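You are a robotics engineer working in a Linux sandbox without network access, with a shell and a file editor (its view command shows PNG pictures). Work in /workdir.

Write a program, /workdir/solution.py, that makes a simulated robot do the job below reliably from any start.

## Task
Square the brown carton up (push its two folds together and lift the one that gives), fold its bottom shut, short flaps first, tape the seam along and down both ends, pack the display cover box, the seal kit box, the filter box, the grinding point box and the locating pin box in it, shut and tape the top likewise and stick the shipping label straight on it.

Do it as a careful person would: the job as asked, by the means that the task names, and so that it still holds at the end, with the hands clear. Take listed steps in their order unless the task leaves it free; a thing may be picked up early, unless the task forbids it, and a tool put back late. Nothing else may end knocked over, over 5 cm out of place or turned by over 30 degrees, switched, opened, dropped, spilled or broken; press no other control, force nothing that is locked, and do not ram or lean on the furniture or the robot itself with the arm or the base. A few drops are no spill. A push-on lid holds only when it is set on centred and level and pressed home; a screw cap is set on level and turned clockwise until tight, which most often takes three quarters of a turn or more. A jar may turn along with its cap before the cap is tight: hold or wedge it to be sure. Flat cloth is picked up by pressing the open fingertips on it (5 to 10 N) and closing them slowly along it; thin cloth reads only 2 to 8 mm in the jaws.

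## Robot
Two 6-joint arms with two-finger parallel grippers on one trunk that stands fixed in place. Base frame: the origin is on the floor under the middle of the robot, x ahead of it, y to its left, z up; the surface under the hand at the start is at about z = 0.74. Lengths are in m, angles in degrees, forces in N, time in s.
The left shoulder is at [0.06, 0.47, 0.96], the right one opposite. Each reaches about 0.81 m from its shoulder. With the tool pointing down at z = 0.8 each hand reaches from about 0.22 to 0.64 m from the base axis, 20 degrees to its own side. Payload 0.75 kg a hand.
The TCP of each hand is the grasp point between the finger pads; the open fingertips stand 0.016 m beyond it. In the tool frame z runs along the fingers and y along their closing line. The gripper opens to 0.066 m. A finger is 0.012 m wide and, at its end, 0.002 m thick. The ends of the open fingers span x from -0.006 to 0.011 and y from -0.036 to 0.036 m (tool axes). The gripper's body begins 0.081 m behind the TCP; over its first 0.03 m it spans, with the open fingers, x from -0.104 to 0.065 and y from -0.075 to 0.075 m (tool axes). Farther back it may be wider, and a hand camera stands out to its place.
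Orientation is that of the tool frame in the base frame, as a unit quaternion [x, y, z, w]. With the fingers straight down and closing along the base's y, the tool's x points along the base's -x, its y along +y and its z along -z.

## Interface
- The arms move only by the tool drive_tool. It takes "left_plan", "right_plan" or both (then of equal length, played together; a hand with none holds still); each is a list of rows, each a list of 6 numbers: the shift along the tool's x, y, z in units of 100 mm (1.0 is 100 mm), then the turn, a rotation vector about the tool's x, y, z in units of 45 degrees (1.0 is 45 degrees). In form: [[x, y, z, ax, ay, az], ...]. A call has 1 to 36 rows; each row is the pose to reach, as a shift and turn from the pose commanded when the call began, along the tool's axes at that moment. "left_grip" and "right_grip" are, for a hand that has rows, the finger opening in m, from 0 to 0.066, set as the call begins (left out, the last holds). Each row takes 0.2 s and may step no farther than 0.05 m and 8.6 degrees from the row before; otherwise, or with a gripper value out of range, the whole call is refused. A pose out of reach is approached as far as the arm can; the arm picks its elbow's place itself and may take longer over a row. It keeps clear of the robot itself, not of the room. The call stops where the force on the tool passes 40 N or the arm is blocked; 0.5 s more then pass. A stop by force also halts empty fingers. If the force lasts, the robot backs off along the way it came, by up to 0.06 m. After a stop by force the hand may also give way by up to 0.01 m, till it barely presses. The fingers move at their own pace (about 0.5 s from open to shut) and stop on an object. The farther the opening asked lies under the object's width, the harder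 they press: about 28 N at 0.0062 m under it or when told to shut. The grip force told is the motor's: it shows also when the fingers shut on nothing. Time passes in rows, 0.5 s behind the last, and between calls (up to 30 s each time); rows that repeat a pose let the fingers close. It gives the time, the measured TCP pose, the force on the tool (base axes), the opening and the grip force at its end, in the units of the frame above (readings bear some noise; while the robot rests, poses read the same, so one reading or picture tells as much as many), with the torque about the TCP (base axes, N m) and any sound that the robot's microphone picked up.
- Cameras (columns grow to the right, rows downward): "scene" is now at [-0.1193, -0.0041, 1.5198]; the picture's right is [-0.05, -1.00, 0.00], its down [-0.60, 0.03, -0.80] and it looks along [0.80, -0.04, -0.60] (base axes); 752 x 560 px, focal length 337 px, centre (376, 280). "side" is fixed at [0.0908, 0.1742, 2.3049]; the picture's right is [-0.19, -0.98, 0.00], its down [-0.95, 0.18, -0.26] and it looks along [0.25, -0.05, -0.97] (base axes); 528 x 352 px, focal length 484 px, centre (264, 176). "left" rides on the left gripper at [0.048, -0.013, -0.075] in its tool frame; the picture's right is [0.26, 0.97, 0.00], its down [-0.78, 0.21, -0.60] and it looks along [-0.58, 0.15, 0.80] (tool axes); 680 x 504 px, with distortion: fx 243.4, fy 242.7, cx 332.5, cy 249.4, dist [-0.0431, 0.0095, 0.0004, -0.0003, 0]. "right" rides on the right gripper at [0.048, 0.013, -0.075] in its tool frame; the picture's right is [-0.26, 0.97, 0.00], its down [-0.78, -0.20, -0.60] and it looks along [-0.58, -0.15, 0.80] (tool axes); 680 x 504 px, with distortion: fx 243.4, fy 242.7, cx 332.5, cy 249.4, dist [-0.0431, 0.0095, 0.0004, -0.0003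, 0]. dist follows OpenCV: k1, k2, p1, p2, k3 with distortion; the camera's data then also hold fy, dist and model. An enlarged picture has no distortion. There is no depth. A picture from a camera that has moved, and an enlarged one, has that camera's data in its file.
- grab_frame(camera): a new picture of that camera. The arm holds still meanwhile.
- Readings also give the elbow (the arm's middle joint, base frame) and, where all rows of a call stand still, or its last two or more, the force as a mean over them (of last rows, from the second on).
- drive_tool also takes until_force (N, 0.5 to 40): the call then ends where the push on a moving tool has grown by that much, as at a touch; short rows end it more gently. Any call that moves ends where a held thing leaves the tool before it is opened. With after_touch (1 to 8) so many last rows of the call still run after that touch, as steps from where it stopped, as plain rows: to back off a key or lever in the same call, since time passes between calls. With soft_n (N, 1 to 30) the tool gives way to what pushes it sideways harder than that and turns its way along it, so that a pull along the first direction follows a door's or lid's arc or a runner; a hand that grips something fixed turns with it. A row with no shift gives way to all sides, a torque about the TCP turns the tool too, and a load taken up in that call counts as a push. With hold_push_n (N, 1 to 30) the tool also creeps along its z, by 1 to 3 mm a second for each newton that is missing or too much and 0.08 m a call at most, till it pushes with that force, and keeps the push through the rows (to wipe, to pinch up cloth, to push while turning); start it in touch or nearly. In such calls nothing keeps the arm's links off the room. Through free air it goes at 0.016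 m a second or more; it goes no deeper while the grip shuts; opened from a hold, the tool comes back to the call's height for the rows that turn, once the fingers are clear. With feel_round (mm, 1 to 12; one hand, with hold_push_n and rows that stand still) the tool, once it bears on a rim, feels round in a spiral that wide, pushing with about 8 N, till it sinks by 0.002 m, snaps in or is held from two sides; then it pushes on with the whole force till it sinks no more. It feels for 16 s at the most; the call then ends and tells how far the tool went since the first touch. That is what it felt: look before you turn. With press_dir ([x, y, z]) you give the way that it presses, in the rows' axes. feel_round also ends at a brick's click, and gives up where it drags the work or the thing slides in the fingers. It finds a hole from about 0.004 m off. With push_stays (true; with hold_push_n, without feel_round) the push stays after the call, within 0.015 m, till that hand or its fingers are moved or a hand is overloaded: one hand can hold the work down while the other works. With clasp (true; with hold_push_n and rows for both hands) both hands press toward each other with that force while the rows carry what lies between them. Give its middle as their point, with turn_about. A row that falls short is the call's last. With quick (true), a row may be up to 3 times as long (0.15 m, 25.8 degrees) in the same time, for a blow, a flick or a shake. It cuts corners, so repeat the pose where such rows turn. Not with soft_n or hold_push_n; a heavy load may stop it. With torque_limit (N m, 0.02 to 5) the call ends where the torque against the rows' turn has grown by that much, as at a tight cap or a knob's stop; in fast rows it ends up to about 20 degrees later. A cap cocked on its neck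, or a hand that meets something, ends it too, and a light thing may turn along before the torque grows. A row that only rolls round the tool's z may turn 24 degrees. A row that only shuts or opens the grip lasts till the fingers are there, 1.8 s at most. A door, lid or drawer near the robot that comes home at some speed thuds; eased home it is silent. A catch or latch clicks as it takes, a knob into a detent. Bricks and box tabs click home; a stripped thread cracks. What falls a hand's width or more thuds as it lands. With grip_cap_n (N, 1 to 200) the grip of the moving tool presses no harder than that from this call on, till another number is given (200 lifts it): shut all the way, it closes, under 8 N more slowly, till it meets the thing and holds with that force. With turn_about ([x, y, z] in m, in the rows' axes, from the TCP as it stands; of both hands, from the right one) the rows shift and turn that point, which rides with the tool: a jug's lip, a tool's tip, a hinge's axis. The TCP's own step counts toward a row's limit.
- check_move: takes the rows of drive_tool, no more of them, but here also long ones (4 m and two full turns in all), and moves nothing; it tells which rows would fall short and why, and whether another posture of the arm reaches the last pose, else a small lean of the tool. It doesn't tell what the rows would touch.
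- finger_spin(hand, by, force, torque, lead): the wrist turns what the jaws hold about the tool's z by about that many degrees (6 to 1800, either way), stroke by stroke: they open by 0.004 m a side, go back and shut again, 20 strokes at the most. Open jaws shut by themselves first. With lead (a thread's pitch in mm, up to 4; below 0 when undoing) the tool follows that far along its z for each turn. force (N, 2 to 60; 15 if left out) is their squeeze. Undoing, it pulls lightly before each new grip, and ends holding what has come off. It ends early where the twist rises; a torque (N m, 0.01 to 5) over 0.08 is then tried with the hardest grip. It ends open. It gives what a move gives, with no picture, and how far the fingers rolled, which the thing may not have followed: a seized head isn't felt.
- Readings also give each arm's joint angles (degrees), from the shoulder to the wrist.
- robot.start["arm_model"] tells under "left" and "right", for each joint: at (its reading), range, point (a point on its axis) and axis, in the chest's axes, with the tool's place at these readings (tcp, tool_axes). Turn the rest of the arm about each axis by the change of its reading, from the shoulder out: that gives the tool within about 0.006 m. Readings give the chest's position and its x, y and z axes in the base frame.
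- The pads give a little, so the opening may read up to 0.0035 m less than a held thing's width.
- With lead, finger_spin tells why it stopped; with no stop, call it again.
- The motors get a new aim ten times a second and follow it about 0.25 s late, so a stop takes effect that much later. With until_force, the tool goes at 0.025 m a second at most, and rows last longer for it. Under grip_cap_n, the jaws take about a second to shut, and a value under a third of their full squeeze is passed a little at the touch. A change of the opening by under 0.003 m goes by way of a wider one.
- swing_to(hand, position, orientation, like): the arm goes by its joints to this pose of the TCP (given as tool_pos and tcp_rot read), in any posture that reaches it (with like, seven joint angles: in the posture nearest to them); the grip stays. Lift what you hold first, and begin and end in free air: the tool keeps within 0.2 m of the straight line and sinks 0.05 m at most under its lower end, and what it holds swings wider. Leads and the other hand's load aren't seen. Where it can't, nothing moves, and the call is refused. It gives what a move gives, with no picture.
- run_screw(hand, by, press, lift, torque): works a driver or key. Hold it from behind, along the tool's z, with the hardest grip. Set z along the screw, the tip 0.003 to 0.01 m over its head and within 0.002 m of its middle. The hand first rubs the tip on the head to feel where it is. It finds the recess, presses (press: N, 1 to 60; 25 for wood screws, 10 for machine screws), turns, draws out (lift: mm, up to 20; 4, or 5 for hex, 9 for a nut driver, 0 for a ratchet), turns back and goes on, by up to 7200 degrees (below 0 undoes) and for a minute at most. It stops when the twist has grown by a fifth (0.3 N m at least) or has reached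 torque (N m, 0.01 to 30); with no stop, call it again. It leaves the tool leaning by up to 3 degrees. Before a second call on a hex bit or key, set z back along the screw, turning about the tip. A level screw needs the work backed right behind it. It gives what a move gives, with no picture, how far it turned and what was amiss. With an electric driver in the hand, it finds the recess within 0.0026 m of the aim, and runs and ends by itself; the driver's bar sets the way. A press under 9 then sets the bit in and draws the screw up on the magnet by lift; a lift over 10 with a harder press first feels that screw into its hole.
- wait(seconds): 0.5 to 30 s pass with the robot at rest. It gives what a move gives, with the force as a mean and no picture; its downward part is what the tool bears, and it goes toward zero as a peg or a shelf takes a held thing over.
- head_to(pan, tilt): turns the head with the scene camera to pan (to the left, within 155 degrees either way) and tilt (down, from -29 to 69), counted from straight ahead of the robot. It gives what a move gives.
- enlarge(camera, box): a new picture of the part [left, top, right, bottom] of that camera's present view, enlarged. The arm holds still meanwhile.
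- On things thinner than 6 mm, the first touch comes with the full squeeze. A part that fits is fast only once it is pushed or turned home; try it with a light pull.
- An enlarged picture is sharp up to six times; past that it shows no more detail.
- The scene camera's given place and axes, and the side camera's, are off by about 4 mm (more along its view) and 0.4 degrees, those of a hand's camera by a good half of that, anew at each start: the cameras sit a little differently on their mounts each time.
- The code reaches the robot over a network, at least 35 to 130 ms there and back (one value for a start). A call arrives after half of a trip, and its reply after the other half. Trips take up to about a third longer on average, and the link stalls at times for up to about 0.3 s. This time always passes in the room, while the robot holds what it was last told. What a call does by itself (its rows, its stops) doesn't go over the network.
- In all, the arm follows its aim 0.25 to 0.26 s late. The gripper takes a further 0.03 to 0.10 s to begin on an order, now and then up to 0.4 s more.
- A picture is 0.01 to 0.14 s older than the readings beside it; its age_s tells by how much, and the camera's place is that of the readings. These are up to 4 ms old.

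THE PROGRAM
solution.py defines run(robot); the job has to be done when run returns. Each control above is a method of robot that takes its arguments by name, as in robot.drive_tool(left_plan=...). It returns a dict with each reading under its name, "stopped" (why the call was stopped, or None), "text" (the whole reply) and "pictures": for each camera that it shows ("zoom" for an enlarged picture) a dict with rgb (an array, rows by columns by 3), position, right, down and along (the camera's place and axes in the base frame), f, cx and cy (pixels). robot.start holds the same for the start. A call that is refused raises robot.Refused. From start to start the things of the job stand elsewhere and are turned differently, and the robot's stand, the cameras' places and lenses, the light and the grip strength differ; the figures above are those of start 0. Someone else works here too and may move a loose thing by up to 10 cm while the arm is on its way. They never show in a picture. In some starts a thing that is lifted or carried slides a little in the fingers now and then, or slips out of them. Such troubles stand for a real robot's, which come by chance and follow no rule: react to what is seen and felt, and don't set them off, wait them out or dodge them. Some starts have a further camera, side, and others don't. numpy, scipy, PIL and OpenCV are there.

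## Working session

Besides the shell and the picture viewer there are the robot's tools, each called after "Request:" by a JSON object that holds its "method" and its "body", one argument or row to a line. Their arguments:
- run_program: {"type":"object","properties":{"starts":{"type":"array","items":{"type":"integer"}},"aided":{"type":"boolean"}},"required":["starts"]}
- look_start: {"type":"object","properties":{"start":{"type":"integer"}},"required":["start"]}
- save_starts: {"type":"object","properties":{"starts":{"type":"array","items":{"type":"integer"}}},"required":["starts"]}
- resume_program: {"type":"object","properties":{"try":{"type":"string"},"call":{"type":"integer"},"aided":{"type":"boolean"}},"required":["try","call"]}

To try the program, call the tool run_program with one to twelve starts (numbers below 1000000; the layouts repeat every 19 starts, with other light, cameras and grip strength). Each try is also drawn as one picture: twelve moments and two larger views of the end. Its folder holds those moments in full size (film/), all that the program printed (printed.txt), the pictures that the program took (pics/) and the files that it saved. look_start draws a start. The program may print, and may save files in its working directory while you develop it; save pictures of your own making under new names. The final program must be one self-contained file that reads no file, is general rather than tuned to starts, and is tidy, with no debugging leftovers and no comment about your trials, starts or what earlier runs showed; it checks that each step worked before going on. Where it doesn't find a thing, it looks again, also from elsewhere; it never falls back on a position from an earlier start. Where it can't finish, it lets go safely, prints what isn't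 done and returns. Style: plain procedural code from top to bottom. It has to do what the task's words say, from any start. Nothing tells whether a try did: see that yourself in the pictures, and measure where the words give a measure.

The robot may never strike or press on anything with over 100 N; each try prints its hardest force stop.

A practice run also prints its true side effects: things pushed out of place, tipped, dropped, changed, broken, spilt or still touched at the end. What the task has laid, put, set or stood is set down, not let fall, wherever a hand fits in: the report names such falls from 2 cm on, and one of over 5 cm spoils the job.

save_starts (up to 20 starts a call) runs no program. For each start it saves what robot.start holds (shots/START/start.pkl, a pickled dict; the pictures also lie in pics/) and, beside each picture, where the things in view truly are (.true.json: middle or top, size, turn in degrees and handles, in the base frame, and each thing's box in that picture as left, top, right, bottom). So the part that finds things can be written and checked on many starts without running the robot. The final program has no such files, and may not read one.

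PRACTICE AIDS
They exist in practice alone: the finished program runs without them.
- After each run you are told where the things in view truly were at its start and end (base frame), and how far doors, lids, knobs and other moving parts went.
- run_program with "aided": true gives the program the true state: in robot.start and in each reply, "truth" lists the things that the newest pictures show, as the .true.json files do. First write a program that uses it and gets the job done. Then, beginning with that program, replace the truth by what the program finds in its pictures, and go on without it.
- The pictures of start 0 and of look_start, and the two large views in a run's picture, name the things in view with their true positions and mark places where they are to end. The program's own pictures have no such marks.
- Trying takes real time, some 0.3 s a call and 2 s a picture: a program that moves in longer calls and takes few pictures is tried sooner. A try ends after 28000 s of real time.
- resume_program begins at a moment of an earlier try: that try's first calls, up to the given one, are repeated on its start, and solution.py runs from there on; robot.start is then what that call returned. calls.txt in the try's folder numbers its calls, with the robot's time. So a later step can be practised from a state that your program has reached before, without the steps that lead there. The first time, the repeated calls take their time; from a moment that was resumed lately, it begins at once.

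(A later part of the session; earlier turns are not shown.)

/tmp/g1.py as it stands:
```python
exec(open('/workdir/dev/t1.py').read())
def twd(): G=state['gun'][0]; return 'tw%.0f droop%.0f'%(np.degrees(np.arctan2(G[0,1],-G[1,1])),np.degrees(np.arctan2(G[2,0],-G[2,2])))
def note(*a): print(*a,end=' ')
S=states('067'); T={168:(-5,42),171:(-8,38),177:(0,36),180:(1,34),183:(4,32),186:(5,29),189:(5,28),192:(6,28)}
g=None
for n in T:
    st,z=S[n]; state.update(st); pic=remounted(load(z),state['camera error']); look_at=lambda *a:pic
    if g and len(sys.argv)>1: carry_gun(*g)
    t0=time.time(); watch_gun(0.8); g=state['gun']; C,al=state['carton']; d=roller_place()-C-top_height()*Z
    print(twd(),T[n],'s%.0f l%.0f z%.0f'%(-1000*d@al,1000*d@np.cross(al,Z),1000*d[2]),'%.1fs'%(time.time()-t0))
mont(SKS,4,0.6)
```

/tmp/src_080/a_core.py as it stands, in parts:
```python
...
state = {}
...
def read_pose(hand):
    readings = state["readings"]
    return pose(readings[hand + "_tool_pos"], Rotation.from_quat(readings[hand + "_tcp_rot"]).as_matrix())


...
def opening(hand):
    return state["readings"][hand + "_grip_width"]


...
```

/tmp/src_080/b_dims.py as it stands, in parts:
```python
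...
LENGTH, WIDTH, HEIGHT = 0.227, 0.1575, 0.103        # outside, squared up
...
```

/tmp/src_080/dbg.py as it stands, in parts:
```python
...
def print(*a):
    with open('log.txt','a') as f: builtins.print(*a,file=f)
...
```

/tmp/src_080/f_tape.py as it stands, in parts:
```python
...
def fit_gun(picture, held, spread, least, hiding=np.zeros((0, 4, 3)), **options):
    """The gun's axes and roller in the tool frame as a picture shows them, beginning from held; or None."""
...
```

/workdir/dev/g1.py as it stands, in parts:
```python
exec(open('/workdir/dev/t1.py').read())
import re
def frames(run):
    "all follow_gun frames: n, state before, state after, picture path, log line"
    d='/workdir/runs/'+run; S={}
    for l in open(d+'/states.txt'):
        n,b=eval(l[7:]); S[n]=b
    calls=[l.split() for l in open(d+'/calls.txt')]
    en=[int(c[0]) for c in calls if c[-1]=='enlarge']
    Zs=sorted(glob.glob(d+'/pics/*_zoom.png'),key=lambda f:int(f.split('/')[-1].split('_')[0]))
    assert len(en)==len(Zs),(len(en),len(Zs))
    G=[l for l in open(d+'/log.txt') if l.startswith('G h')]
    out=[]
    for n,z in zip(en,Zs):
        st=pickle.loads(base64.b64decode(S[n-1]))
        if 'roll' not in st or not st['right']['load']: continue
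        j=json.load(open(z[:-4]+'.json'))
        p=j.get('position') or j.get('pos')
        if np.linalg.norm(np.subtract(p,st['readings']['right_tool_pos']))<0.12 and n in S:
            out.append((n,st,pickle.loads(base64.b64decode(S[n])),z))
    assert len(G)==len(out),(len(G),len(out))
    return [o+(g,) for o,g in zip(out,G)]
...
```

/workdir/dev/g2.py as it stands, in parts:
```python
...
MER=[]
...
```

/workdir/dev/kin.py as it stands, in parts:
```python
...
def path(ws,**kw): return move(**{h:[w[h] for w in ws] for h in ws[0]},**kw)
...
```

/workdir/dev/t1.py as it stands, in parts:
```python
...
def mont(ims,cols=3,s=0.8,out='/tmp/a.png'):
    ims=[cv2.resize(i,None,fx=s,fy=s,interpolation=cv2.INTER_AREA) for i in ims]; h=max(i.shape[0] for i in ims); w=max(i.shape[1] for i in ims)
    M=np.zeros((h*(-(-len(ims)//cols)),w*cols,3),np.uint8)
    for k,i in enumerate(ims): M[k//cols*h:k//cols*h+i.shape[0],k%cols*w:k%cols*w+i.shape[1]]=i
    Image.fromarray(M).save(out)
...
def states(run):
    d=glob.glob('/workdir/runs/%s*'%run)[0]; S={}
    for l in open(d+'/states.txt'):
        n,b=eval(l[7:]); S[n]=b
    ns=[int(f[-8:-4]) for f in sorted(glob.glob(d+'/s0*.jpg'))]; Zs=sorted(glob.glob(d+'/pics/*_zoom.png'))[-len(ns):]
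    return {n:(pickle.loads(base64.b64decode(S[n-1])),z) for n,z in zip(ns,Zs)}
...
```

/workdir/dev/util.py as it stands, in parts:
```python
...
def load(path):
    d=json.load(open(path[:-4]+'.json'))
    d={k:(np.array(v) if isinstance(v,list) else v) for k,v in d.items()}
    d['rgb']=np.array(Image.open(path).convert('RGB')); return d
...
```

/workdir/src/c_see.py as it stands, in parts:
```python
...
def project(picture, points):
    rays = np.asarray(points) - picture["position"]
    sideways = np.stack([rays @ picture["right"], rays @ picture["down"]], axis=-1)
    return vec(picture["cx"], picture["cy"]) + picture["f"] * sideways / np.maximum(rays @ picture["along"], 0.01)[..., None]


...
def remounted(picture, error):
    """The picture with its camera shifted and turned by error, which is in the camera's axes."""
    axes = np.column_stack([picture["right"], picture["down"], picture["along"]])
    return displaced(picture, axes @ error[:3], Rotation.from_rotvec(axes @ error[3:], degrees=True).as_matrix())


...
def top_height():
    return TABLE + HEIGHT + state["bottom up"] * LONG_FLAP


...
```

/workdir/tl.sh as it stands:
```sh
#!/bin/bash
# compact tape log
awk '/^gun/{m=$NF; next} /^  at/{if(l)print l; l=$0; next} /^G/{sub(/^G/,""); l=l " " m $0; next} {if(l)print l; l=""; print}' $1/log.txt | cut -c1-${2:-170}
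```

View /tmp/a.png

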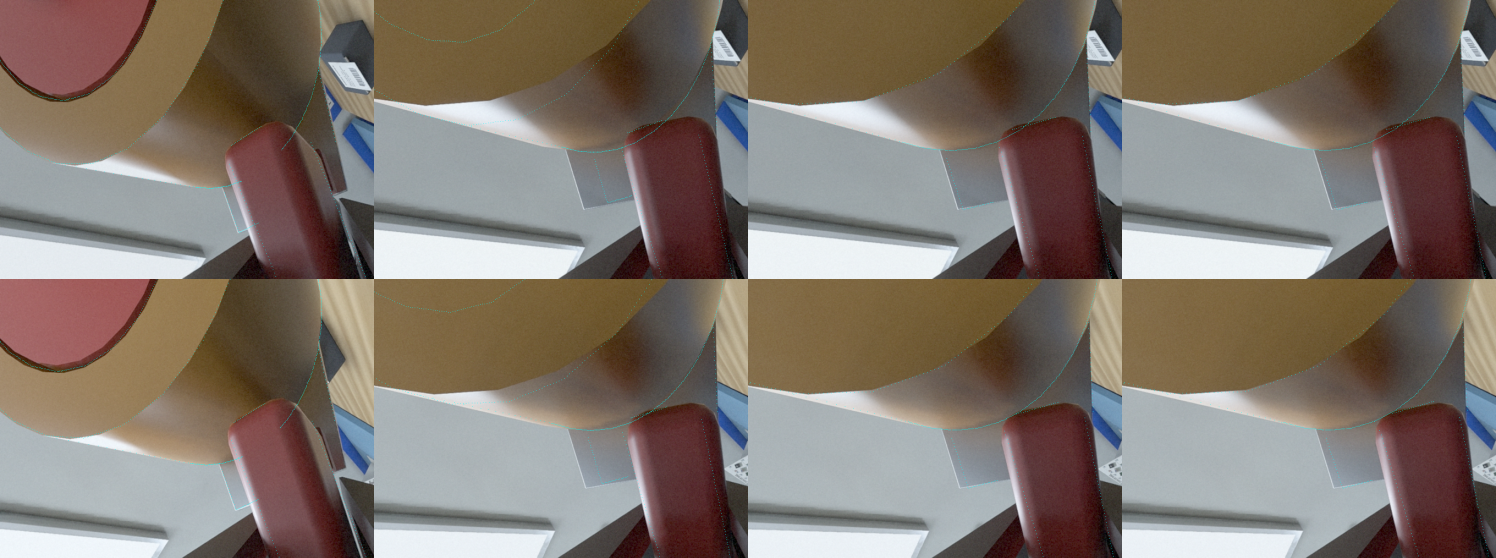

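```bash
cd /workdir; cat > /tmp/x.py <<'E'
def STEP(pic,held,first):
    a=fit_gun(pic,held,(0.007,0.003,0.007,4,12,14),0,blurs=(20,9,4),rows=160,rounds=18)
    if MER[-1]>0.27: return a
    b=fit_gun(pic,held,(0.012,0.005,0.012,12,18,32),0,blurs=(30,15,8,4),rows=300,rounds=22)
    MER[-1]=max(MER); 
    return held if MER[-1]<0.2 else (a if MER[0]>=MER[-1] else b)
E
export OMP_NUM_THREADS=1 OPENBLAS_NUM_THREADS=1; time python3 dev/g2.py /tmp/x.py | cut -c1-170
```

```text
start22 206 new med 1.8 max 5 | old med 11.4 max 21 | merit 0.38..0.40 
start31 147 new med 4.5 max 14 | old med 9.9 max 32 | merit 0.31..0.36 189:9(0.35) 199:12(0.35) 201:12(0.34) 203:13(0.34) 205:13(0.34) 207:14(0.34)
start27 149 new med 2.4 max 4 | old med 9.2 max 13 | merit 0.35..0.40 
start19 150 new med 3.0 max 7 | old med 9.8 max 16 | merit 0.35..0.38 
start19 386 new med 2.9 max 6 | old med 8.1 max 13 | merit 0.35..0.37 
start20 161 new med 3.3 max 52 | old med 15.5 max 59 | merit 0.17..0.34 237:23(0.28) 243:52(0.17)
start20 606 new med 3.4 max 8 | old med 18.5 max 64 | merit 0.29..0.35 
start23 147 new med 2.8 max 6 | old med 9.1 max 15 | merit 0.36..0.38 
start24 148 new med 3.4 max 7 | old med 9.6 max 15 | merit 0.35..0.38 
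start24 380 new med 2.7 max 6 | old med 12.9 max 20 | merit 0.37..0.39 
start25 146 new med 2.0 max 18 | old med 9.2 max 45 | merit 0.27..0.38 178:18(0.27) 218:16(0.39)
start21 153 new med 2.2 max 5 | old med 6.5 max 14 | merit 0.33..0.38 
start21 380 new med 2.9 max 6 | old med 6.1 max 19 | merit 0.34..0.37 
start22 147 new med 2.6 max 6 | old med 57.5 max 86 | merit 0.29..0.37 
start31 148 new med 5.3 max 11 | old med 65.8 max 109 | merit 0.29..0.36 195:10(0.29) 198:11(0.31)
real	2m38.947s
user	4m58.487s
sys	0m1.658s
```

```bash
cd /workdir; ./tl.sh runs/080_start25 118 | sed -n '/MARK stood/,/TAPED/p' | grep -v "^ C=\|hub off" | head -32;  echo; ./tl.sh runs/080_start24 118 | sed -n '/MARK shutting the top/,/TAPED/p' | grep -v "^ C=\|hub off" | head -32
```

```text
MARK stood 99 t 129.3
155 l tip [0.38  0.082 0.876] err [-5. -8. -0.] rot [-0.8 -0.4 -0.7] F [-4.  1.  2.] w 0.0 q [48. 29. 81.  6. 63. 45.]
155 r tip [ 0.381 -0.085  0.877] err [-6.  8.  0.] rot [ 0.3 -0.2  0.7] F [-3.  0.  1.] w 0.0 q [47. 29. 80.  6. 64. 4
match [  0.3853  -0.0018 -89.5312  -0.3586  86.3472  84.2328   1.0177  -2.8483] 0.267
MARK short 112 t 163.3
yawed r tip [ 0.348 -0.1    0.953] err [ 0. -0. -1.] rot [-0.2  0.   0.6] F [-2. -2. -1.] w 0.0022 q [45. 27. 71. 14. 
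match [  0.3872  -0.0329 -26.9834  -2.0944  84.9514  84.8049  -0.6727  -1.0276] 0.244
90 l tip [ 0.406 -0.002  0.917] err [ 7.  7. -6.] rot [ 0.4 -0.2  0.6] F [3. 0. 9.] w 0.0 q [40. 37. 71. 47. 62.  3.]
90 r tip [ 0.373 -0.062  0.919] err [-1. -5. -3.] rot [-0.3  0.3  0.1] F [-2. -5. 11.] w 0.0 q [37. 23. 95. 52. 54. -5
MARK shutting the bottom 130 t 193.5
match [  0.397   -0.0079 -38.7901   9.9996  89.987   90.0081  89.9084  90.2865] 0.06
match [  0.4165   0.0189 -23.9606  -1.7668  90.0156  90.088   89.9462  90.1437] 0.201
match [-0.0029  0.0015  0.      0.      0.      4.4882] 0.483
MARK gun 144 t 218.5
 0.28 h -151 -6 29 r79 y-3 n-4 | -144 -11 35 r82 y0 n-6 | tw-3 dr47 0.43 s -156 -14 34 r78 y0 n-6 | -144 -11 33 r82 y2
  at -145 -27 -> -145 -27  0.28 h -145 -2 -29 r81 y0 n-3 | -128 7 -32 r85 y0 n-1 | tw-0 dr49
  at -126 -27 -> -114 -26  0.24 h -122 3 -22 r79 y-3 n-1 | -116 6 -30 r80 y-1 n0 | tw-4 dr48
  at -126 -27 -> -118 -24  0.27 h -125 -2 -24 r79 y-2 n-1 | -118 6 -32 r80 y-2 n1 | tw-7 dr48
  at -126 -34 -> -125 -32  0.27 h -127 -0 -33 r80 y-1 n-2 | -117 5 -40 r82 y1 n0 | tw-8 dr47
  at -126 -40 -> -126 -36  0.27 h -128 -2 -37 r80 y-0 n-2 | -117 5 -44 r83 y2 n0 | tw-8 dr47
  at -126 -46 -> -128 -43  0.28 h -130 -0 -43 r80 y-0 n-2 | -118 8 -49 r83 y0 n0 | tw-9 dr46
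  at -126 -52 -> -129 -50  0.28 h -130 -1 -50 r80 y0 n-2 | -117 7 -55 r83 y1 n-0 | tw-9 dr46
  at -126 -27 -> -130 -28 
  at -126 -5 -> -129 -7  0.28 h -130 2 -6 r81 y0 n-2 | -117 9 -12 r83 y1 n0 | tw-9 dr46
  at -126 -2 -> -131 -3  0.28 h -131 0 -4 r79 y0 n-2 | -116 10 -9 r83 y0 n-0 | tw-9 dr46
  at -126 13 -> -128 15 
  at -96 16 -> -126 17  0.29 h -122 -1 14 r79 y3 n-5 | -106 7 11 r83 y3 n-3 | tw-7 dr49 0.41 s -115 6 13 r81 y3 n-3 | 
  at -94 12 -> -120 10  0.3 h -121 9 10 r74 y1 n-2 | -109 12 7 r77 y1 n-1 | tw-6 dr48
  at -70 12 -> -118 9  0.29 h -119 16 10 r72 y2 n-1 | -110 18 7 r74 y3 n-1 | tw-7 dr48
  at -45 12 -> -115 9  0.3 h -118 23 10 r70 y3 n-1 | -108 25 6 r73 y3 n0 | tw-8 dr47
  at -45 60 -> -62 61  0.11 h -62 6 61 r74 y1 n-2 | -12 4 58 r84 y5 n-1 | tw-8 dr47
FAR END FAILED

MARK shutting the top 364 t 535.0
match [  0.3823   0.0192 -23.7526   0.1861  89.979   90.0277  90.0475  89.4594] 0.278
match [-0.0035  0.0016  0.      0.      0.      2.5132] 0.462
MARK gun 378 t 556.9
 0.25 h -154 2 25 r88 y-2 n-2 | -136 -12 31 r92 y2 n-5 | tw-3 dr45 0.42 s -144 -11 29 r91 y2 n-5 | -137 -14 31 r92 y5 
  at -145 -27 -> -146 -24  0.29 h -144 -8 -22 r91 y1 n-4 | -138 3 -24 r92 y-4 n-2 | tw3 dr50
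  at -126 -27 -> -110 -27 rip 0.26 h -116 1 -25 r89 y-2 n-2 | -120 5 -33 r87 y-3 n0 | tw0 dr50
  at -126 -27 -> -112 -29 rip 0.26 h -115 -0 -30 r90 y-1 n-1 | -118 3 -37 r87 y-0 n1 | tw-1 dr50
  at -126 -34 -> -114 -36  0.27 h -116 -3 -37 r90 y-0 n-2 | -118 3 -44 r88 y-3 n1 | tw-1 dr49
  at -126 -40 -> -116 -42 snap, rip 0.28 h -117 -3 -42 r90 y0 n-2 | -120 2 -49 r87 y-0 n1 | tw-1 dr49
  at -126 -27 -> -116 -33 snap, rip
  at -126 -5 -> -115 -13 rip 0.29 h -118 1 -14 r90 y-1 n-1 | -120 8 -21 r88 y-1 n2 | tw-3 dr49
  at -126 -2 -> -120 -2  0.29 h -119 -2 -4 r89 y0 n-2 | -119 7 -9 r88 y-3 n1 | tw-2 dr49
  at -126 13 -> -121 10 
  at -96 16 -> -87 19 rip 0.29 h -80 -11 16 r91 y2 n-3 | -69 4 17 r93 y-3 n-0 | tw1 dr51 0.42 s -76 -0 15 r91 y0 n-1 |
  at -94 12 -> -80 15 rip 0.3 h -79 1 14 r85 y-0 n-1 | -68 3 17 r88 y-0 n-1 | tw1 dr47
  at -70 12 -> -65 14 rip 0.29 h -65 2 14 r75 y-1 n-2 | -55 3 16 r78 y-1 n-2 | tw1 dr46
  at -45 12 -> -41 14 rip 0.3 h -40 2 14 r76 y-0 n-2 | -29 4 15 r78 y1 n-2 | tw1 dr46
  at -45 60 -> -45 60  0.29 h -46 5 60 r74 y-1 n-1 | -37 7 62 r77 y-3 n-1 | tw1 dr46
FAR END FAILED
   410 heard: snap
match [  0.3843   0.0178 -23.858   -1.4306  90.0244  90.0745  89.791   89.6115] 0.246
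TAPED False
```

```bash
cd /workdir; cat > dev/g3.py <<'E'
exec(open('/workdir/dev/g1.py').read())
def shows():
    out=[]
    for run in ['080_start%d'%s for s in (22,31,27,19,20,23,24)]+['079_start21']:
        d='/workdir/runs/'+run; S={}
        for l in open(d+'/states.txt'):
            n,b=eval(l[7:]); S[n]=b
        en=[int(l.split()[0]) for l in open(d+'/calls.txt') if l.split()[-1]=='enlarge']
        Zs=dict(zip(en,sorted(glob.glob(d+'/pics/*_zoom.png'),key=lambda f:int(f.split('/')[-1].split('_')[0]))))
        L=open(d+'/log.txt').read().split('\n')
        for i,l in enumerate(L):
            if l.startswith('tape shows'):
                n=int([x for x in L[i:] if x.startswith('MARK taped')][0].split()[2]); st=pickle.loads(base64.b64decode(S[n-1]))
                out.append((run,n,st,remounted(load(Zs[n]),st['camera error'])))
    return out
def strip(st,pic):
    state.update(st); centre,along=st['carton']; top=centre+top_height()*Z; right=np.cross(along,Z)
    s,a=np.mgrid[0.12:-0.19:-0.001,-0.08:0.08:0.001]; s=s[...,None]; a=a[...,None]
    P=top+np.maximum(s,-LENGTH/2)*along+np.minimum(s+LENGTH/2,0)*Z+a*right
    return cv2.remap(pic['rgb'],np.float32(project(pic,P)-0.5),None,cv2.INTER_LINEAR)
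E
cat > dev/t2.py <<'E'
exec(open('/workdir/dev/g3.py').read())
S=shows(); print([(r[-2:],n) for r,n,_,_ in S]); ims=[strip(st,p) for _,_,st,p in S]
def ch(im):
    l=np.log(cv2.GaussianBlur(np.float32(im)+5,(0,0),1.5)); x=l[...,0]-l[...,2]; y=l[...,0]-l[...,1]; z=l[...,1]
    f=lambda x,k:np.uint8(np.clip(128+k*(x-np.median(x[:,125:140],1)[:,None]),0,255))
    return np.dstack([f(y,600)]*3),np.dstack([f(z,300)]*3)
mont(ims+[ch(i)[0] for i in ims]+[ch(i)[1] for i in ims],len(ims),0.65)
E
python3 dev/t2.py
```

```text
[('22', 318), ('31', 216), ('27', 220), ('19', 215), ('19', 452), ('20', 235), ('20', 349), ('20', 427), ('20', 686), ('23', 214), ('23', 292), ('24', 217), ('24', 481), ('21', 220), ('21', 446)]
```

View /tmp/a.png

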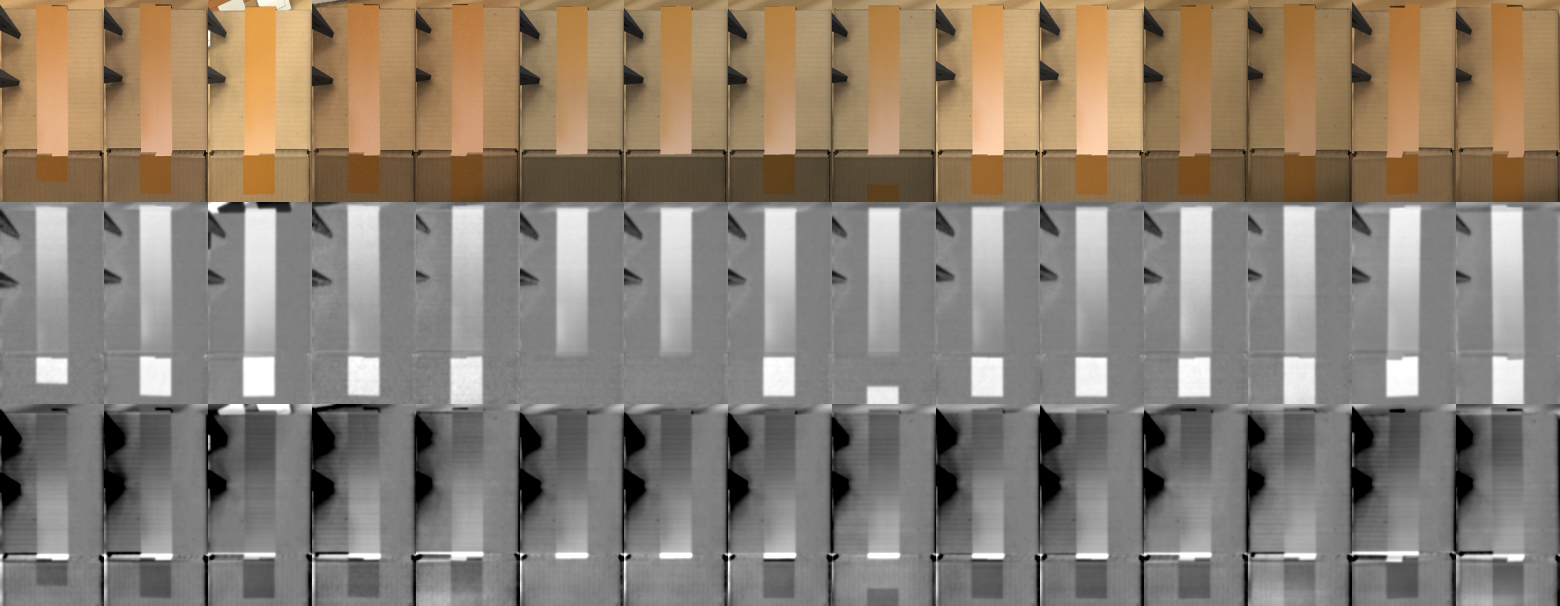

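```bash
cd /workdir; cat > dev/z.py <<'E'
# z.py run cols scale n1 n2 ... : the enlarged pictures of those calls (or the next ones)
import sys; exec(open('/workdir/dev/t1.py').read())
d='/workdir/runs/'+sys.argv[1]
en=[int(l.split()[0]) for l in open(d+'/calls.txt') if l.split()[-1]=='enlarge']
Zs=dict(zip(en,sorted(glob.glob(d+'/pics/*_zoom.png'),key=lambda f:int(f.split('/')[-1].split('_')[0]))))
ims=[]
for a in sys.argv[4:]:
    n=min(k for k in en if k>=int(a)); f=d+'/s%04d.jpg'%n
    import os
    im=cv2.imread(f)[:,:,::-1].copy() if os.path.exists(f) else np.array(Image.open(Zs[n]).convert('RGB'))
    cv2.putText(im,str(n),(5,30),0,1,(255,255,255),2); ims.append(im)
mont(ims,int(sys.argv[2]),float(sys.argv[3]))
E
sed -n '/MARK short/,/MARK gun/p' runs/080_start25/log.txt | cut -c1-170; sed -n 112,134p runs/080_start25/calls.txt | tr '\n' ';'; python3 dev/z.py 080_start25 3 0.65 119 122 132
```

```text
MARK short 112 t 163.3
yawed r tip [ 0.348 -0.1    0.953] err [ 0. -0. -1.] rot [-0.2  0.   0.6] F [-2. -2. -1.] w 0.0022 q [45. 27. 71. 14. 88. 68.]
match [  0.3872  -0.0329 -26.9834  -2.0944  84.9514  84.8049  -0.6727  -1.0276] 0.244
90 l tip [ 0.406 -0.002  0.917] err [ 7.  7. -6.] rot [ 0.4 -0.2  0.6] F [3. 0. 9.] w 0.0 q [40. 37. 71. 47. 62.  3.]
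90 r tip [ 0.373 -0.062  0.919] err [-1. -5. -3.] rot [-0.3  0.3  0.1] F [-2. -5. 11.] w 0.0 q [37. 23. 95. 52. 54. -5.]
 C=([0.376, -0.059, 0.866], -28.0, 90) Fbf=1.5 Ftf=-2.1 bbf=90.3 bw=92.5 lbf=90.0 lw=87.5 rbf=90.0 rw=87.5
MARK shutting the bottom 130 t 193.5
 C=([0.376, -0.059, 0.866], -28.0, 90) Fbf=1.5 Ftf=-2.1 bbf=90.3 bw=92.5 lbf=90.0 lw=87.5 rbf=90.0 rw=87.5
match [  0.397   -0.0079 -38.7901   9.9996  89.987   90.0081  89.9084  90.2865] 0.06
match [  0.4165   0.0189 -23.9606  -1.7668  90.0156  90.088   89.9462  90.1437] 0.201
match [-0.0029  0.0015  0.      0.      0.      4.4882] 0.483
hub off [0.009 0.123]
MARK gun 144 t 218.5
112 163.4 s enlarge;113 166.9 s swing_to;114 168.1 s drive_tool;115 169.2 s drive_tool;116 173.0 s drive_tool;117 173.8 s drive_tool;118 175.3 s drive_tool;119 176.6 s drive_tool;120 176.7 s enlarge;121 179.0 s swing_to;122 180.7 s swing_to;123 181.9 s drive_tool;124 182.7 s drive_tool;125 185.6 s drive_tool;126 185.7 s enlarge;127 186.8 s drive_tool;128 189.3 s drive_tool;129 191.4 s drive_tool;130 193.5 s drive_tool;131 195.3 s swing_to;132 195.4 s enlarge;133 196.0 s enlarge;134 197.3 s swing_to;
```

View /tmp/a.png

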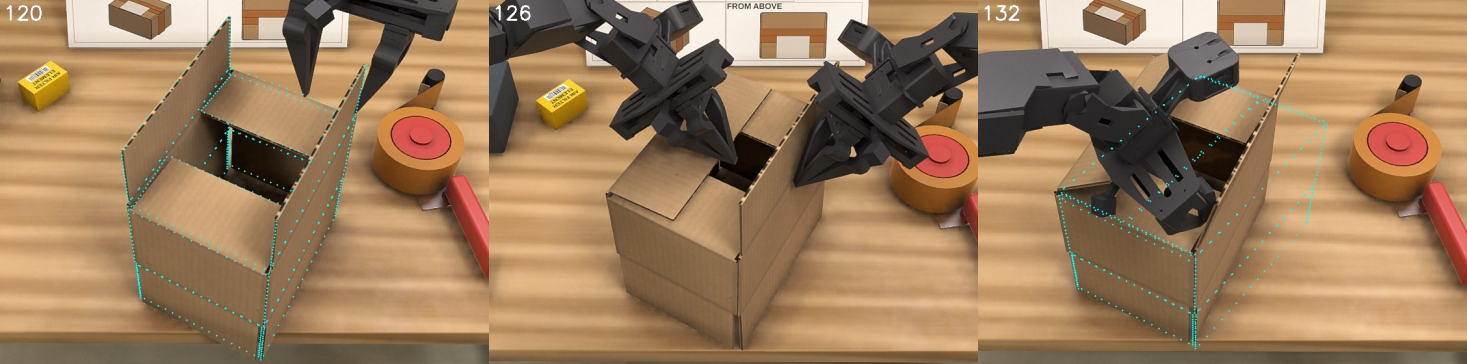

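```bash
cd /workdir; for r in runs/080_start* runs/079_start*; do echo -n "${r:5}: "; grep -B3 "^MARK short" $r/log.txt | grep -E "^match|^ C=" | sed -E 's/.*(bw=[0-9.]+).*(l[bt]f=1[0-9.]+).*(r[bt]f=1[0-9.]+).*/\1 \2 \3/; s/match \[ *[-0-9.]+ +[-0-9.]+ +[-0-9.]+ +/sk /' | tr -s ' ' | tr '\n' '|'; echo; done; sed -n '/MARK spread/,/Stopped/p' runs/080_start27/log.txt | cut -c1-150 | head -24; python3 dev/z.py 080_start27 3 0.65 252 256 261
```

```text
080_start19: bw=91.3 lbf=148.3 rbf=148.1|sk -1.9935 87.4053 88.7856 5.6406 -8.4704] 0.212|bw=91.3 ltf=150.5 rtf=146.6|sk 1.0423 86.7831 85.2093 -65.0225 -65.7359] 0.394|
080_start20: bw=91.1 lbf=148.8 rbf=148.1|sk -1.5334 86.4804 87.1621 0.7937 -2.7482] 0.272|bw=90.0 ltf=148.2 rtf=147.7|sk 0.0555 87.5229 86.6127 -67.6893 -62.7476] 0.337|
080_start22: bw=91.6 lbf=147.8 rbf=148.3|sk -1.8564 87.2396 89.9405 3.288 -8.8129] 0.23|
080_start23: bw=89.5 lbf=148.2 rbf=148.1|sk -0.0321 85.4461 85.7422 2.3263 -7.1263] 0.249|
080_start24: bw=89.0 lbf=148.2 rbf=147.9|sk -0.3845 88.0275 85.1131 0.2948 -2.545 ] 0.252|bw=89.0 ltf=143.9 rtf=148.3|sk -1.0307 86.4805 87.4224 -67.6165 -64.6318] 0.377|
080_start25: bw=90.5 lbf=147.1 rbf=148.0|sk -0.3586 86.3472 84.2328 1.0177 -2.8483] 0.267|
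080_start27: bw=91.8 lbf=148.1 rbf=148.1|sk -1.9914 87.7187 88.6868 0.3144 -1.9538] 0.255|
080_start31: bw=92.1 lbf=148.1 rbf=148.3|sk -3.074 87.5189 87.8871 2.3934 -2.6052] 0.267|
079_start21: bw=91.6 lbf=147.9 rbf=147.9|sk -2.3723 86.5939 88.2956 3.3691 -1.977 ] 0.257|bw=87.6 ltf=150.0 rtf=148.4|sk -2.3824 87.4084 87.3712 -69.3325 -66.7516] 0.359|
079_start22: bw=90.8 lbf=147.7 rbf=148.3|sk -0.8712 88.5097 89.5183 2.9785 -8.6848] 0.227|
079_start27: 
079_start31: bw=92.2 lbf=148.2 rbf=148.2|sk -2.8652 81.4848 89.2374 3.0863 -2.8532] 0.268|
MARK spread 253 t 354.0
block white [  0.2796   0.3552 142.6812] 0.58
display cover box cost 6 0 0 0 0.058
under hand [-0.0056 -0.003   2.6525] 0.58
STOP 260 drive_tool stopped in row 3 (left hand): the force on the tool passed its limit at 56 N (the readings are from after the stop); the commanded
  SHORT 260 ['stopped in row 3 (left hand): the force on the tool passed its limit at 56 N (the readings are from after the stop); the commanded pose 
grip l tip [0.276 0.35  0.765] err [1. 0. 2.] rot [ 0.2 -0.2  0. ] F [ 0. -0. -4.] w 0.0 q [ 29.  10. 142.  -0.  28.  -5.]
up l tip [0.276 0.352 0.946] err [ 2. -0.  3.] rot [-0.1 -0.6 -0.1] F [ 0.  1. -2.] w 0.0 q [ 29. -17. 127.  -0.  69.  -6.]
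block white [  0.2797   0.3553 142.6871] 0.58
display cover box cost 6 0 0 0 0.058
under hand [-0.0056 -0.0028  2.7934] 0.58
STOP 271 drive_tool stopped in row 3 (left hand): the force on the tool passed its limit at 53 N (the readings are from after the stop); the commanded
  SHORT 271 ['stopped in row 3 (left hand): the force on the tool passed its limit at 53 N (the readings are from after the stop); the commanded pose 
grip l tip [0.277 0.352 0.765] err [ 1. -1.  2.] rot [-0.  -0.1 -0. ] F [ 1.  2. -3.] w 0.0 q [ 28.  10. 142.   1.  28.  -6.]
up l tip [0.273 0.35  0.945] err [-2. -2.  2.] rot [-0.2 -1.  -0.6] F [-1. -1. -3.] w 0.0 q [ 30. -18. 128.  -0.  69.  -5.]
block white [  0.2798   0.3557 142.6746] 0.58
display cover box cost 6 0 0 0 0.058
under hand [-0.0056 -0.003   2.6538] 0.58
STOP 281 drive_tool stopped in row 3 (left hand): the force on the tool passed its limit at 46 N (the readings are from after the stop); the commanded
  SHORT 281 ['stopped in row 3 (left hand): the force on the tool passed its limit at 46 N (the readings are from after the stop); the commanded pose 
grip l tip [0.276 0.352 0.765] err [ 1. -1.  2.] rot [-0.1  0.  -0. ] F [-2.  0. -4.] w 0.0 q [ 29.  10. 142.   0.  28.  -6.]
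up l tip [0.273 0.35  0.946] err [-2. -2.  3.] rot [-0.3 -0.8 -0.5] F [ 0.  2. -3.] w 0.0 q [ 30. -18. 128.  -0.  69.  -5.]
block white [  0.2801   0.3558 -37.2526] 0.58
display cover box cost 6 0 0 0 0.058
```

View /tmp/a.png

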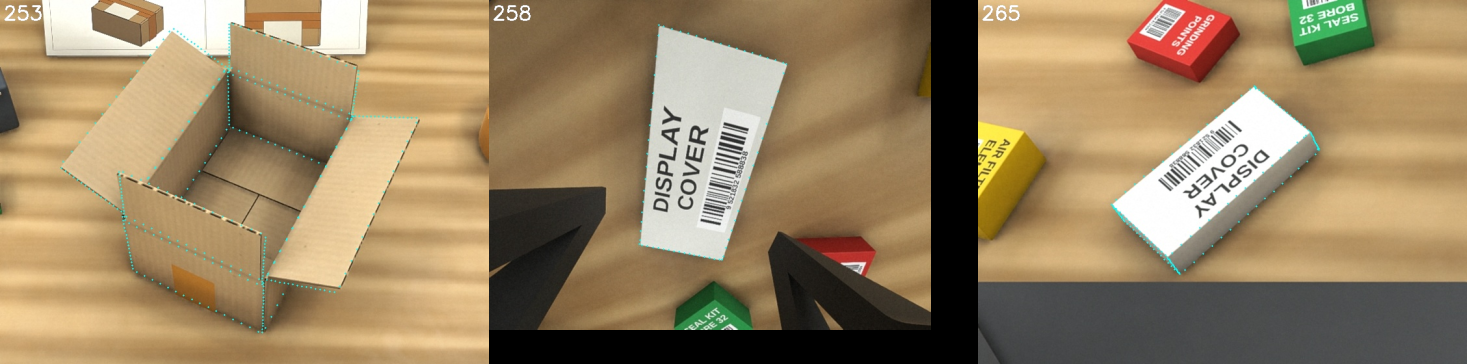

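```bash
cd /workdir; cat > dev/g4.py <<'E'
exec(open('/workdir/dev/g1.py').read())
def zooms(run):
    d='/workdir/runs/'+run; S={}
    for l in open(d+'/states.txt'):
        n,b=eval(l[7:]); S[n]=b
    en=[int(l.split()[0]) for l in open(d+'/calls.txt') if l.split()[-1]=='enlarge']
    Zs=sorted(glob.glob(d+'/pics/*_zoom.png'),key=lambda f:int(f.split('/')[-1].split('_')[0]))
    return [(n,pickle.loads(base64.b64decode(S[n-1])),z) for n,z in zip(en,Zs)]
def near(st,z,hand):
    return np.linalg.norm(np.subtract(json.load(open(z[:-4]+'.json'))['position'],st['readings'][hand+'_tool_pos']))<0.12
E
cat > dev/t2.py <<'E'
exec(open('/workdir/dev/g4.py').read())
ims=[]
for run in ('080_start27','080_start19','080_start20','080_start24','079_start21'):
    n,st,z=[f for f in zooms(run) if near(f[1],f[2],'left')][0]; state.update(st); pic=load(z); p,R,_=read_pose('left'); w=opening('left')
    x,y=np.mgrid[0.02:-0.02:-0.0002,-0.05:0.05:0.0002]
    P=p+np.stack([x,y,0.016+0*x],-1)@R.T
    im=cv2.remap(pic['rgb'],np.float32(project(pic,P)-0.5),None,cv2.INTER_LINEAR); im=np.uint8(255*(im/255.)**0.6)
    for yy in (-w/2,w/2): im[::3,int((yy+0.05)/0.0002)]=(0,255,255)
    im[int(0.015/0.0002),::3]=(0,255,255); ims.append(im); print(run,n,w,st['left']['zero error'].round(1))
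mont(ims,3,1)
E
python3 dev/t2.py; grep -hE "under hand|^grip" runs/080_start{19,20,24}/log.txt runs/079_start21/log.txt | cut -c1-100 | paste - - | cut -c1-150
```

```text
080_start27 258 0.066 [-0.4  0.2  0.   0.   2.4 -0. ]
080_start19 253 0.066 [-1.1 -0.2 -0.2  1.9  0.8 -0. ]
080_start20 464 0.0654 [-1.4  0.   0.1  2.2  1.5 -0. ]
080_start24 256 0.066 [ 0.7 -0.  -0.2 -1.8 -1.3  0. ]
079_start21 258 0.066 [-0.3  0.1 -0.1  1.3 -0.6 -0. ]
under hand [-0.005  -0.0052  3.8254] 0.48	grip l tip [0.476 0.327 0.749] err [ 1. -0. -2.] rot [-0.1 -0.1  0.6] F [1. 0. 6.] w 0.0575 q [ 20. 
under hand [-0.0037 -0.0051  3.9545] 0.58	grip l tip [0.452 0.477 0.752] err [ 0. -1. -0.] rot [ 0.1 -0.2 -0. ] F [2. 0. 5.] w 0.049 q [  7.  
under hand [-0.0039 -0.0037  3.6218] 0.61	grip l tip [0.57  0.461 0.762] err [-1. -0. -1.] rot [-0.1 -0.2  0.6] F [-4.  1.  3.] w 0.0347 q [ 1
under hand [-0.0032 -0.0041  3.7598] 0.57	grip l tip [0.509 0.565 0.746] err [-3. -0. -4.] rot [-0.   0.7  0.2] F [-8. -1.  3.] w 0.0442 q [ -
under hand [-0.0048  0.0039 -1.7527] 0.66	grip r tip [ 0.478 -0.467  0.754] err [ 0.  1. -1.] rot [ 0.3 -0.1 -0. ] F [ 0. -0.  4.] w 0.0391 q 
under hand [-0.0049  0.0035 -1.6239] 0.66	grip r tip [ 0.472 -0.473  0.753] err [ 0.  1. -2.] rot [-0.  -0.1 -0.1] F [ 1. -1.  5.] w 0.0391 q 
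under hand [-0.0023  0.003   0.2883] 0.53	grip l tip [0.543 0.449 0.75 ] err [-0.  1. -1.] rot [ 0.1 -0.1  0.1] F [-2.  1.  3.] w 0.0573 q [  
under hand [-0.0008  0.0027  0.1466] 0.64	grip l tip [0.561 0.27  0.75 ] err [ 0. -0. -2.] rot [ 0.2 -0.1 -0. ] F [-0. -2.  4.] w 0.049 q [  2
under hand [-0.0011  0.0011  0.8196] 0.6	grip l tip [0.448 0.589 0.761] err [ 0.  1. -2.] rot [0.  0.2 0.5] F [-1.  0.  2.] w 0.035 q [-18.  
under hand [-0.0004 -0.0015  0.2232] 0.6	grip l tip [0.432 0.332 0.747] err [-2. -0. -2.] rot [0.  0.1 0. ] F [-1.  0.  3.] w 0.0443 q [ 13. 
under hand [-0.0004 -0.0012  0.4088] 0.59	grip l tip [0.444 0.334 0.747] err [-0. -1. -2.] rot [-0.1 -0.1 -0. ] F [1. 0. 3.] w 0.0443 q [ 12. 
under hand [ 0.001  -0.0002  0.6152] 0.6	grip r tip [ 0.48  -0.395  0.754] err [ 0. -1. -1.] rot [-0.3 -0.2  0.1] F [2. 1. 5.] w 0.0394 q [ 1
under hand [-0.004   0.0001 -1.0716] 0.46	grip l tip [0.473 0.32  0.75 ] err [-2. -0. -1.] rot [-0.1 -0.  -0.6] F [ 0. -1.  5.] w 0.0574 q [20
under hand [-0.0008 -0.001  -1.1808] 0.61	grip l tip [0.387 0.445 0.752] err [ 1. -1. -0.] rot [ 0.1 -0.2 -0.1] F [0. 1. 5.] w 0.0487 q [   9.
under hand [-0.0019 -0.0017 -1.2835] 0.6	grip l tip [0.351 0.323 0.762] err [ 0.  1. -1.] rot [ 0.1 -0.2 -0.4] F [-1.  1.  4.] w 0.0348 q [ 2
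under hand [-0.0021 -0.0032 -1.6162] 0.57	grip l tip [0.409 0.529 0.749] err [ 0. -1. -0.] rot [-0.  -0.1  0.1] F [2. 1. 4.] w 0.0439 q [-19. 
under hand [-0.0011  0.0014  2.1968] 0.59	grip r tip [ 0.342 -0.444  0.755] err [ 1.  1. -0.] rot [-0.  -0.1  0.2] F [ 1. -1.  7.] w 0.0391 q 
under hand [0.0023 0.0017 3.534 ] 0.53	grip l tip [0.349 0.309 0.751] err [ 1. -1. -0.] rot [-0.1  0.   0.5] F [ 2. -1.  6.] w 0.0574 q [ 2
under hand [-0.0018 -0.0022  2.8341] 0.47	grip l tip [0.673 0.216 0.75 ] err [-1.  1. -2.] rot [ 0.1  0.2 -0. ] F [-8.  4.  3.] w 0.049 q [24.
under hand [0.0005 0.0036 3.3951] 0.62	grip l tip [0.493 0.429 0.763] err [ 1. -0. -1.] rot [ 0.1 -0.1  0.3] F [0. 0. 3.] w 0.0348 q [   8.
under hand [0.0018 0.0016 3.6605] 0.59	grip l tip [0.361 0.566 0.748] err [ 1.  0. -1.] rot [-0.2 -0.1 -0. ] F [ 1. -0.  5.] w 0.0442 q [-2
under hand [-0.0027  0.0003 -3.9344] 0.66	grip r tip [ 0.483 -0.444  0.753] err [-1.  1. -2.] rot [ 0.3  0.2 -0. ] F [-2. -1.  3.] w 0.0391 q 
```

View /tmp/a.png

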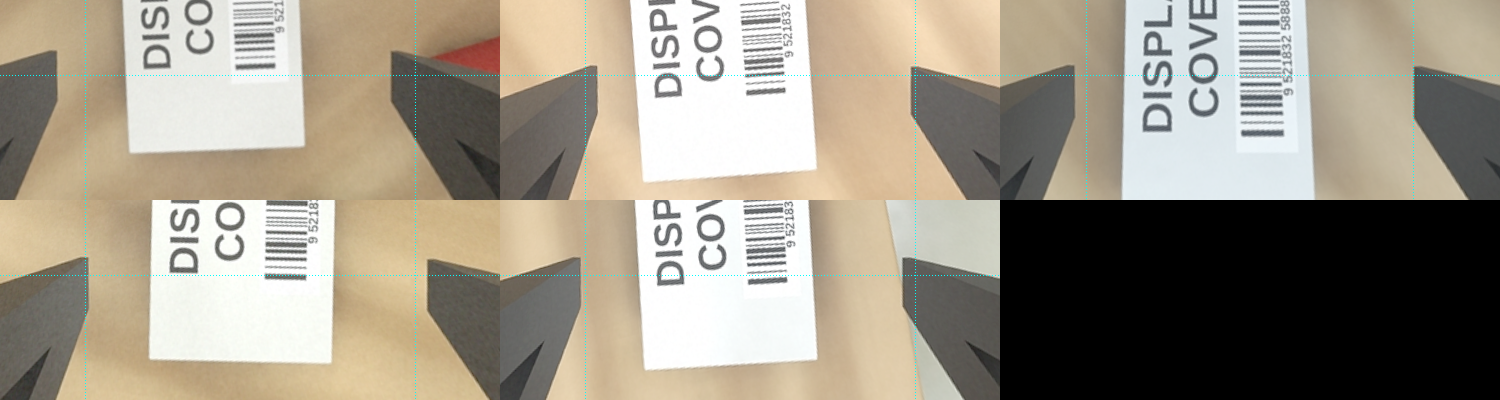

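```bash
cd /workdir; ls; wc -l src/*; cat mk.sh; cat tl.sh
```

```text
__pycache__
dev
last.sh
lg.sh
mk.sh
mont.py
pics
runs
shots
show.sh
sk.sh
solution.py
src
start0
tl.sh
  334 src/a_core.py
    8 src/b_dims.py
  468 src/c_see.py
  118 src/c_things.py
  100 src/d_square.py
   90 src/d_turn.py
  136 src/dbg.py
   89 src/e_flaps.py
  263 src/f_tape.py
  159 src/g_pack.py
   79 src/h_label.py
   66 src/z_run.py
 1910 total
# mk.sh [run call]...
cd /workdir
: > /tmp/res.txt
while [ -n "$1" ]; do grep -m1 "^RESUME=($2," /workdir/runs/$1/states.txt | sed 's/^RESUME=\(.*\)$/RESUMES.append(\1)/' >> /tmp/res.txt; shift; shift; done
wc -l < /tmp/res.txt
cat src/[a-z]_*.py src/dbg.py /tmp/res.txt dev/e.py > solution.py; python3 -m py_compile solution.py 2>&1 | cut -c1-200
#!/bin/bash
# compact tape log
awk '/^gun/{m=$NF; next} /^  at/{if(l)print l; l=$0; next} /^G/{sub(/^G/,""); l=l " " m $0; next} {if(l)print l; l=""; print}' $1/log.txt | cut -c1-${2:-170}
```

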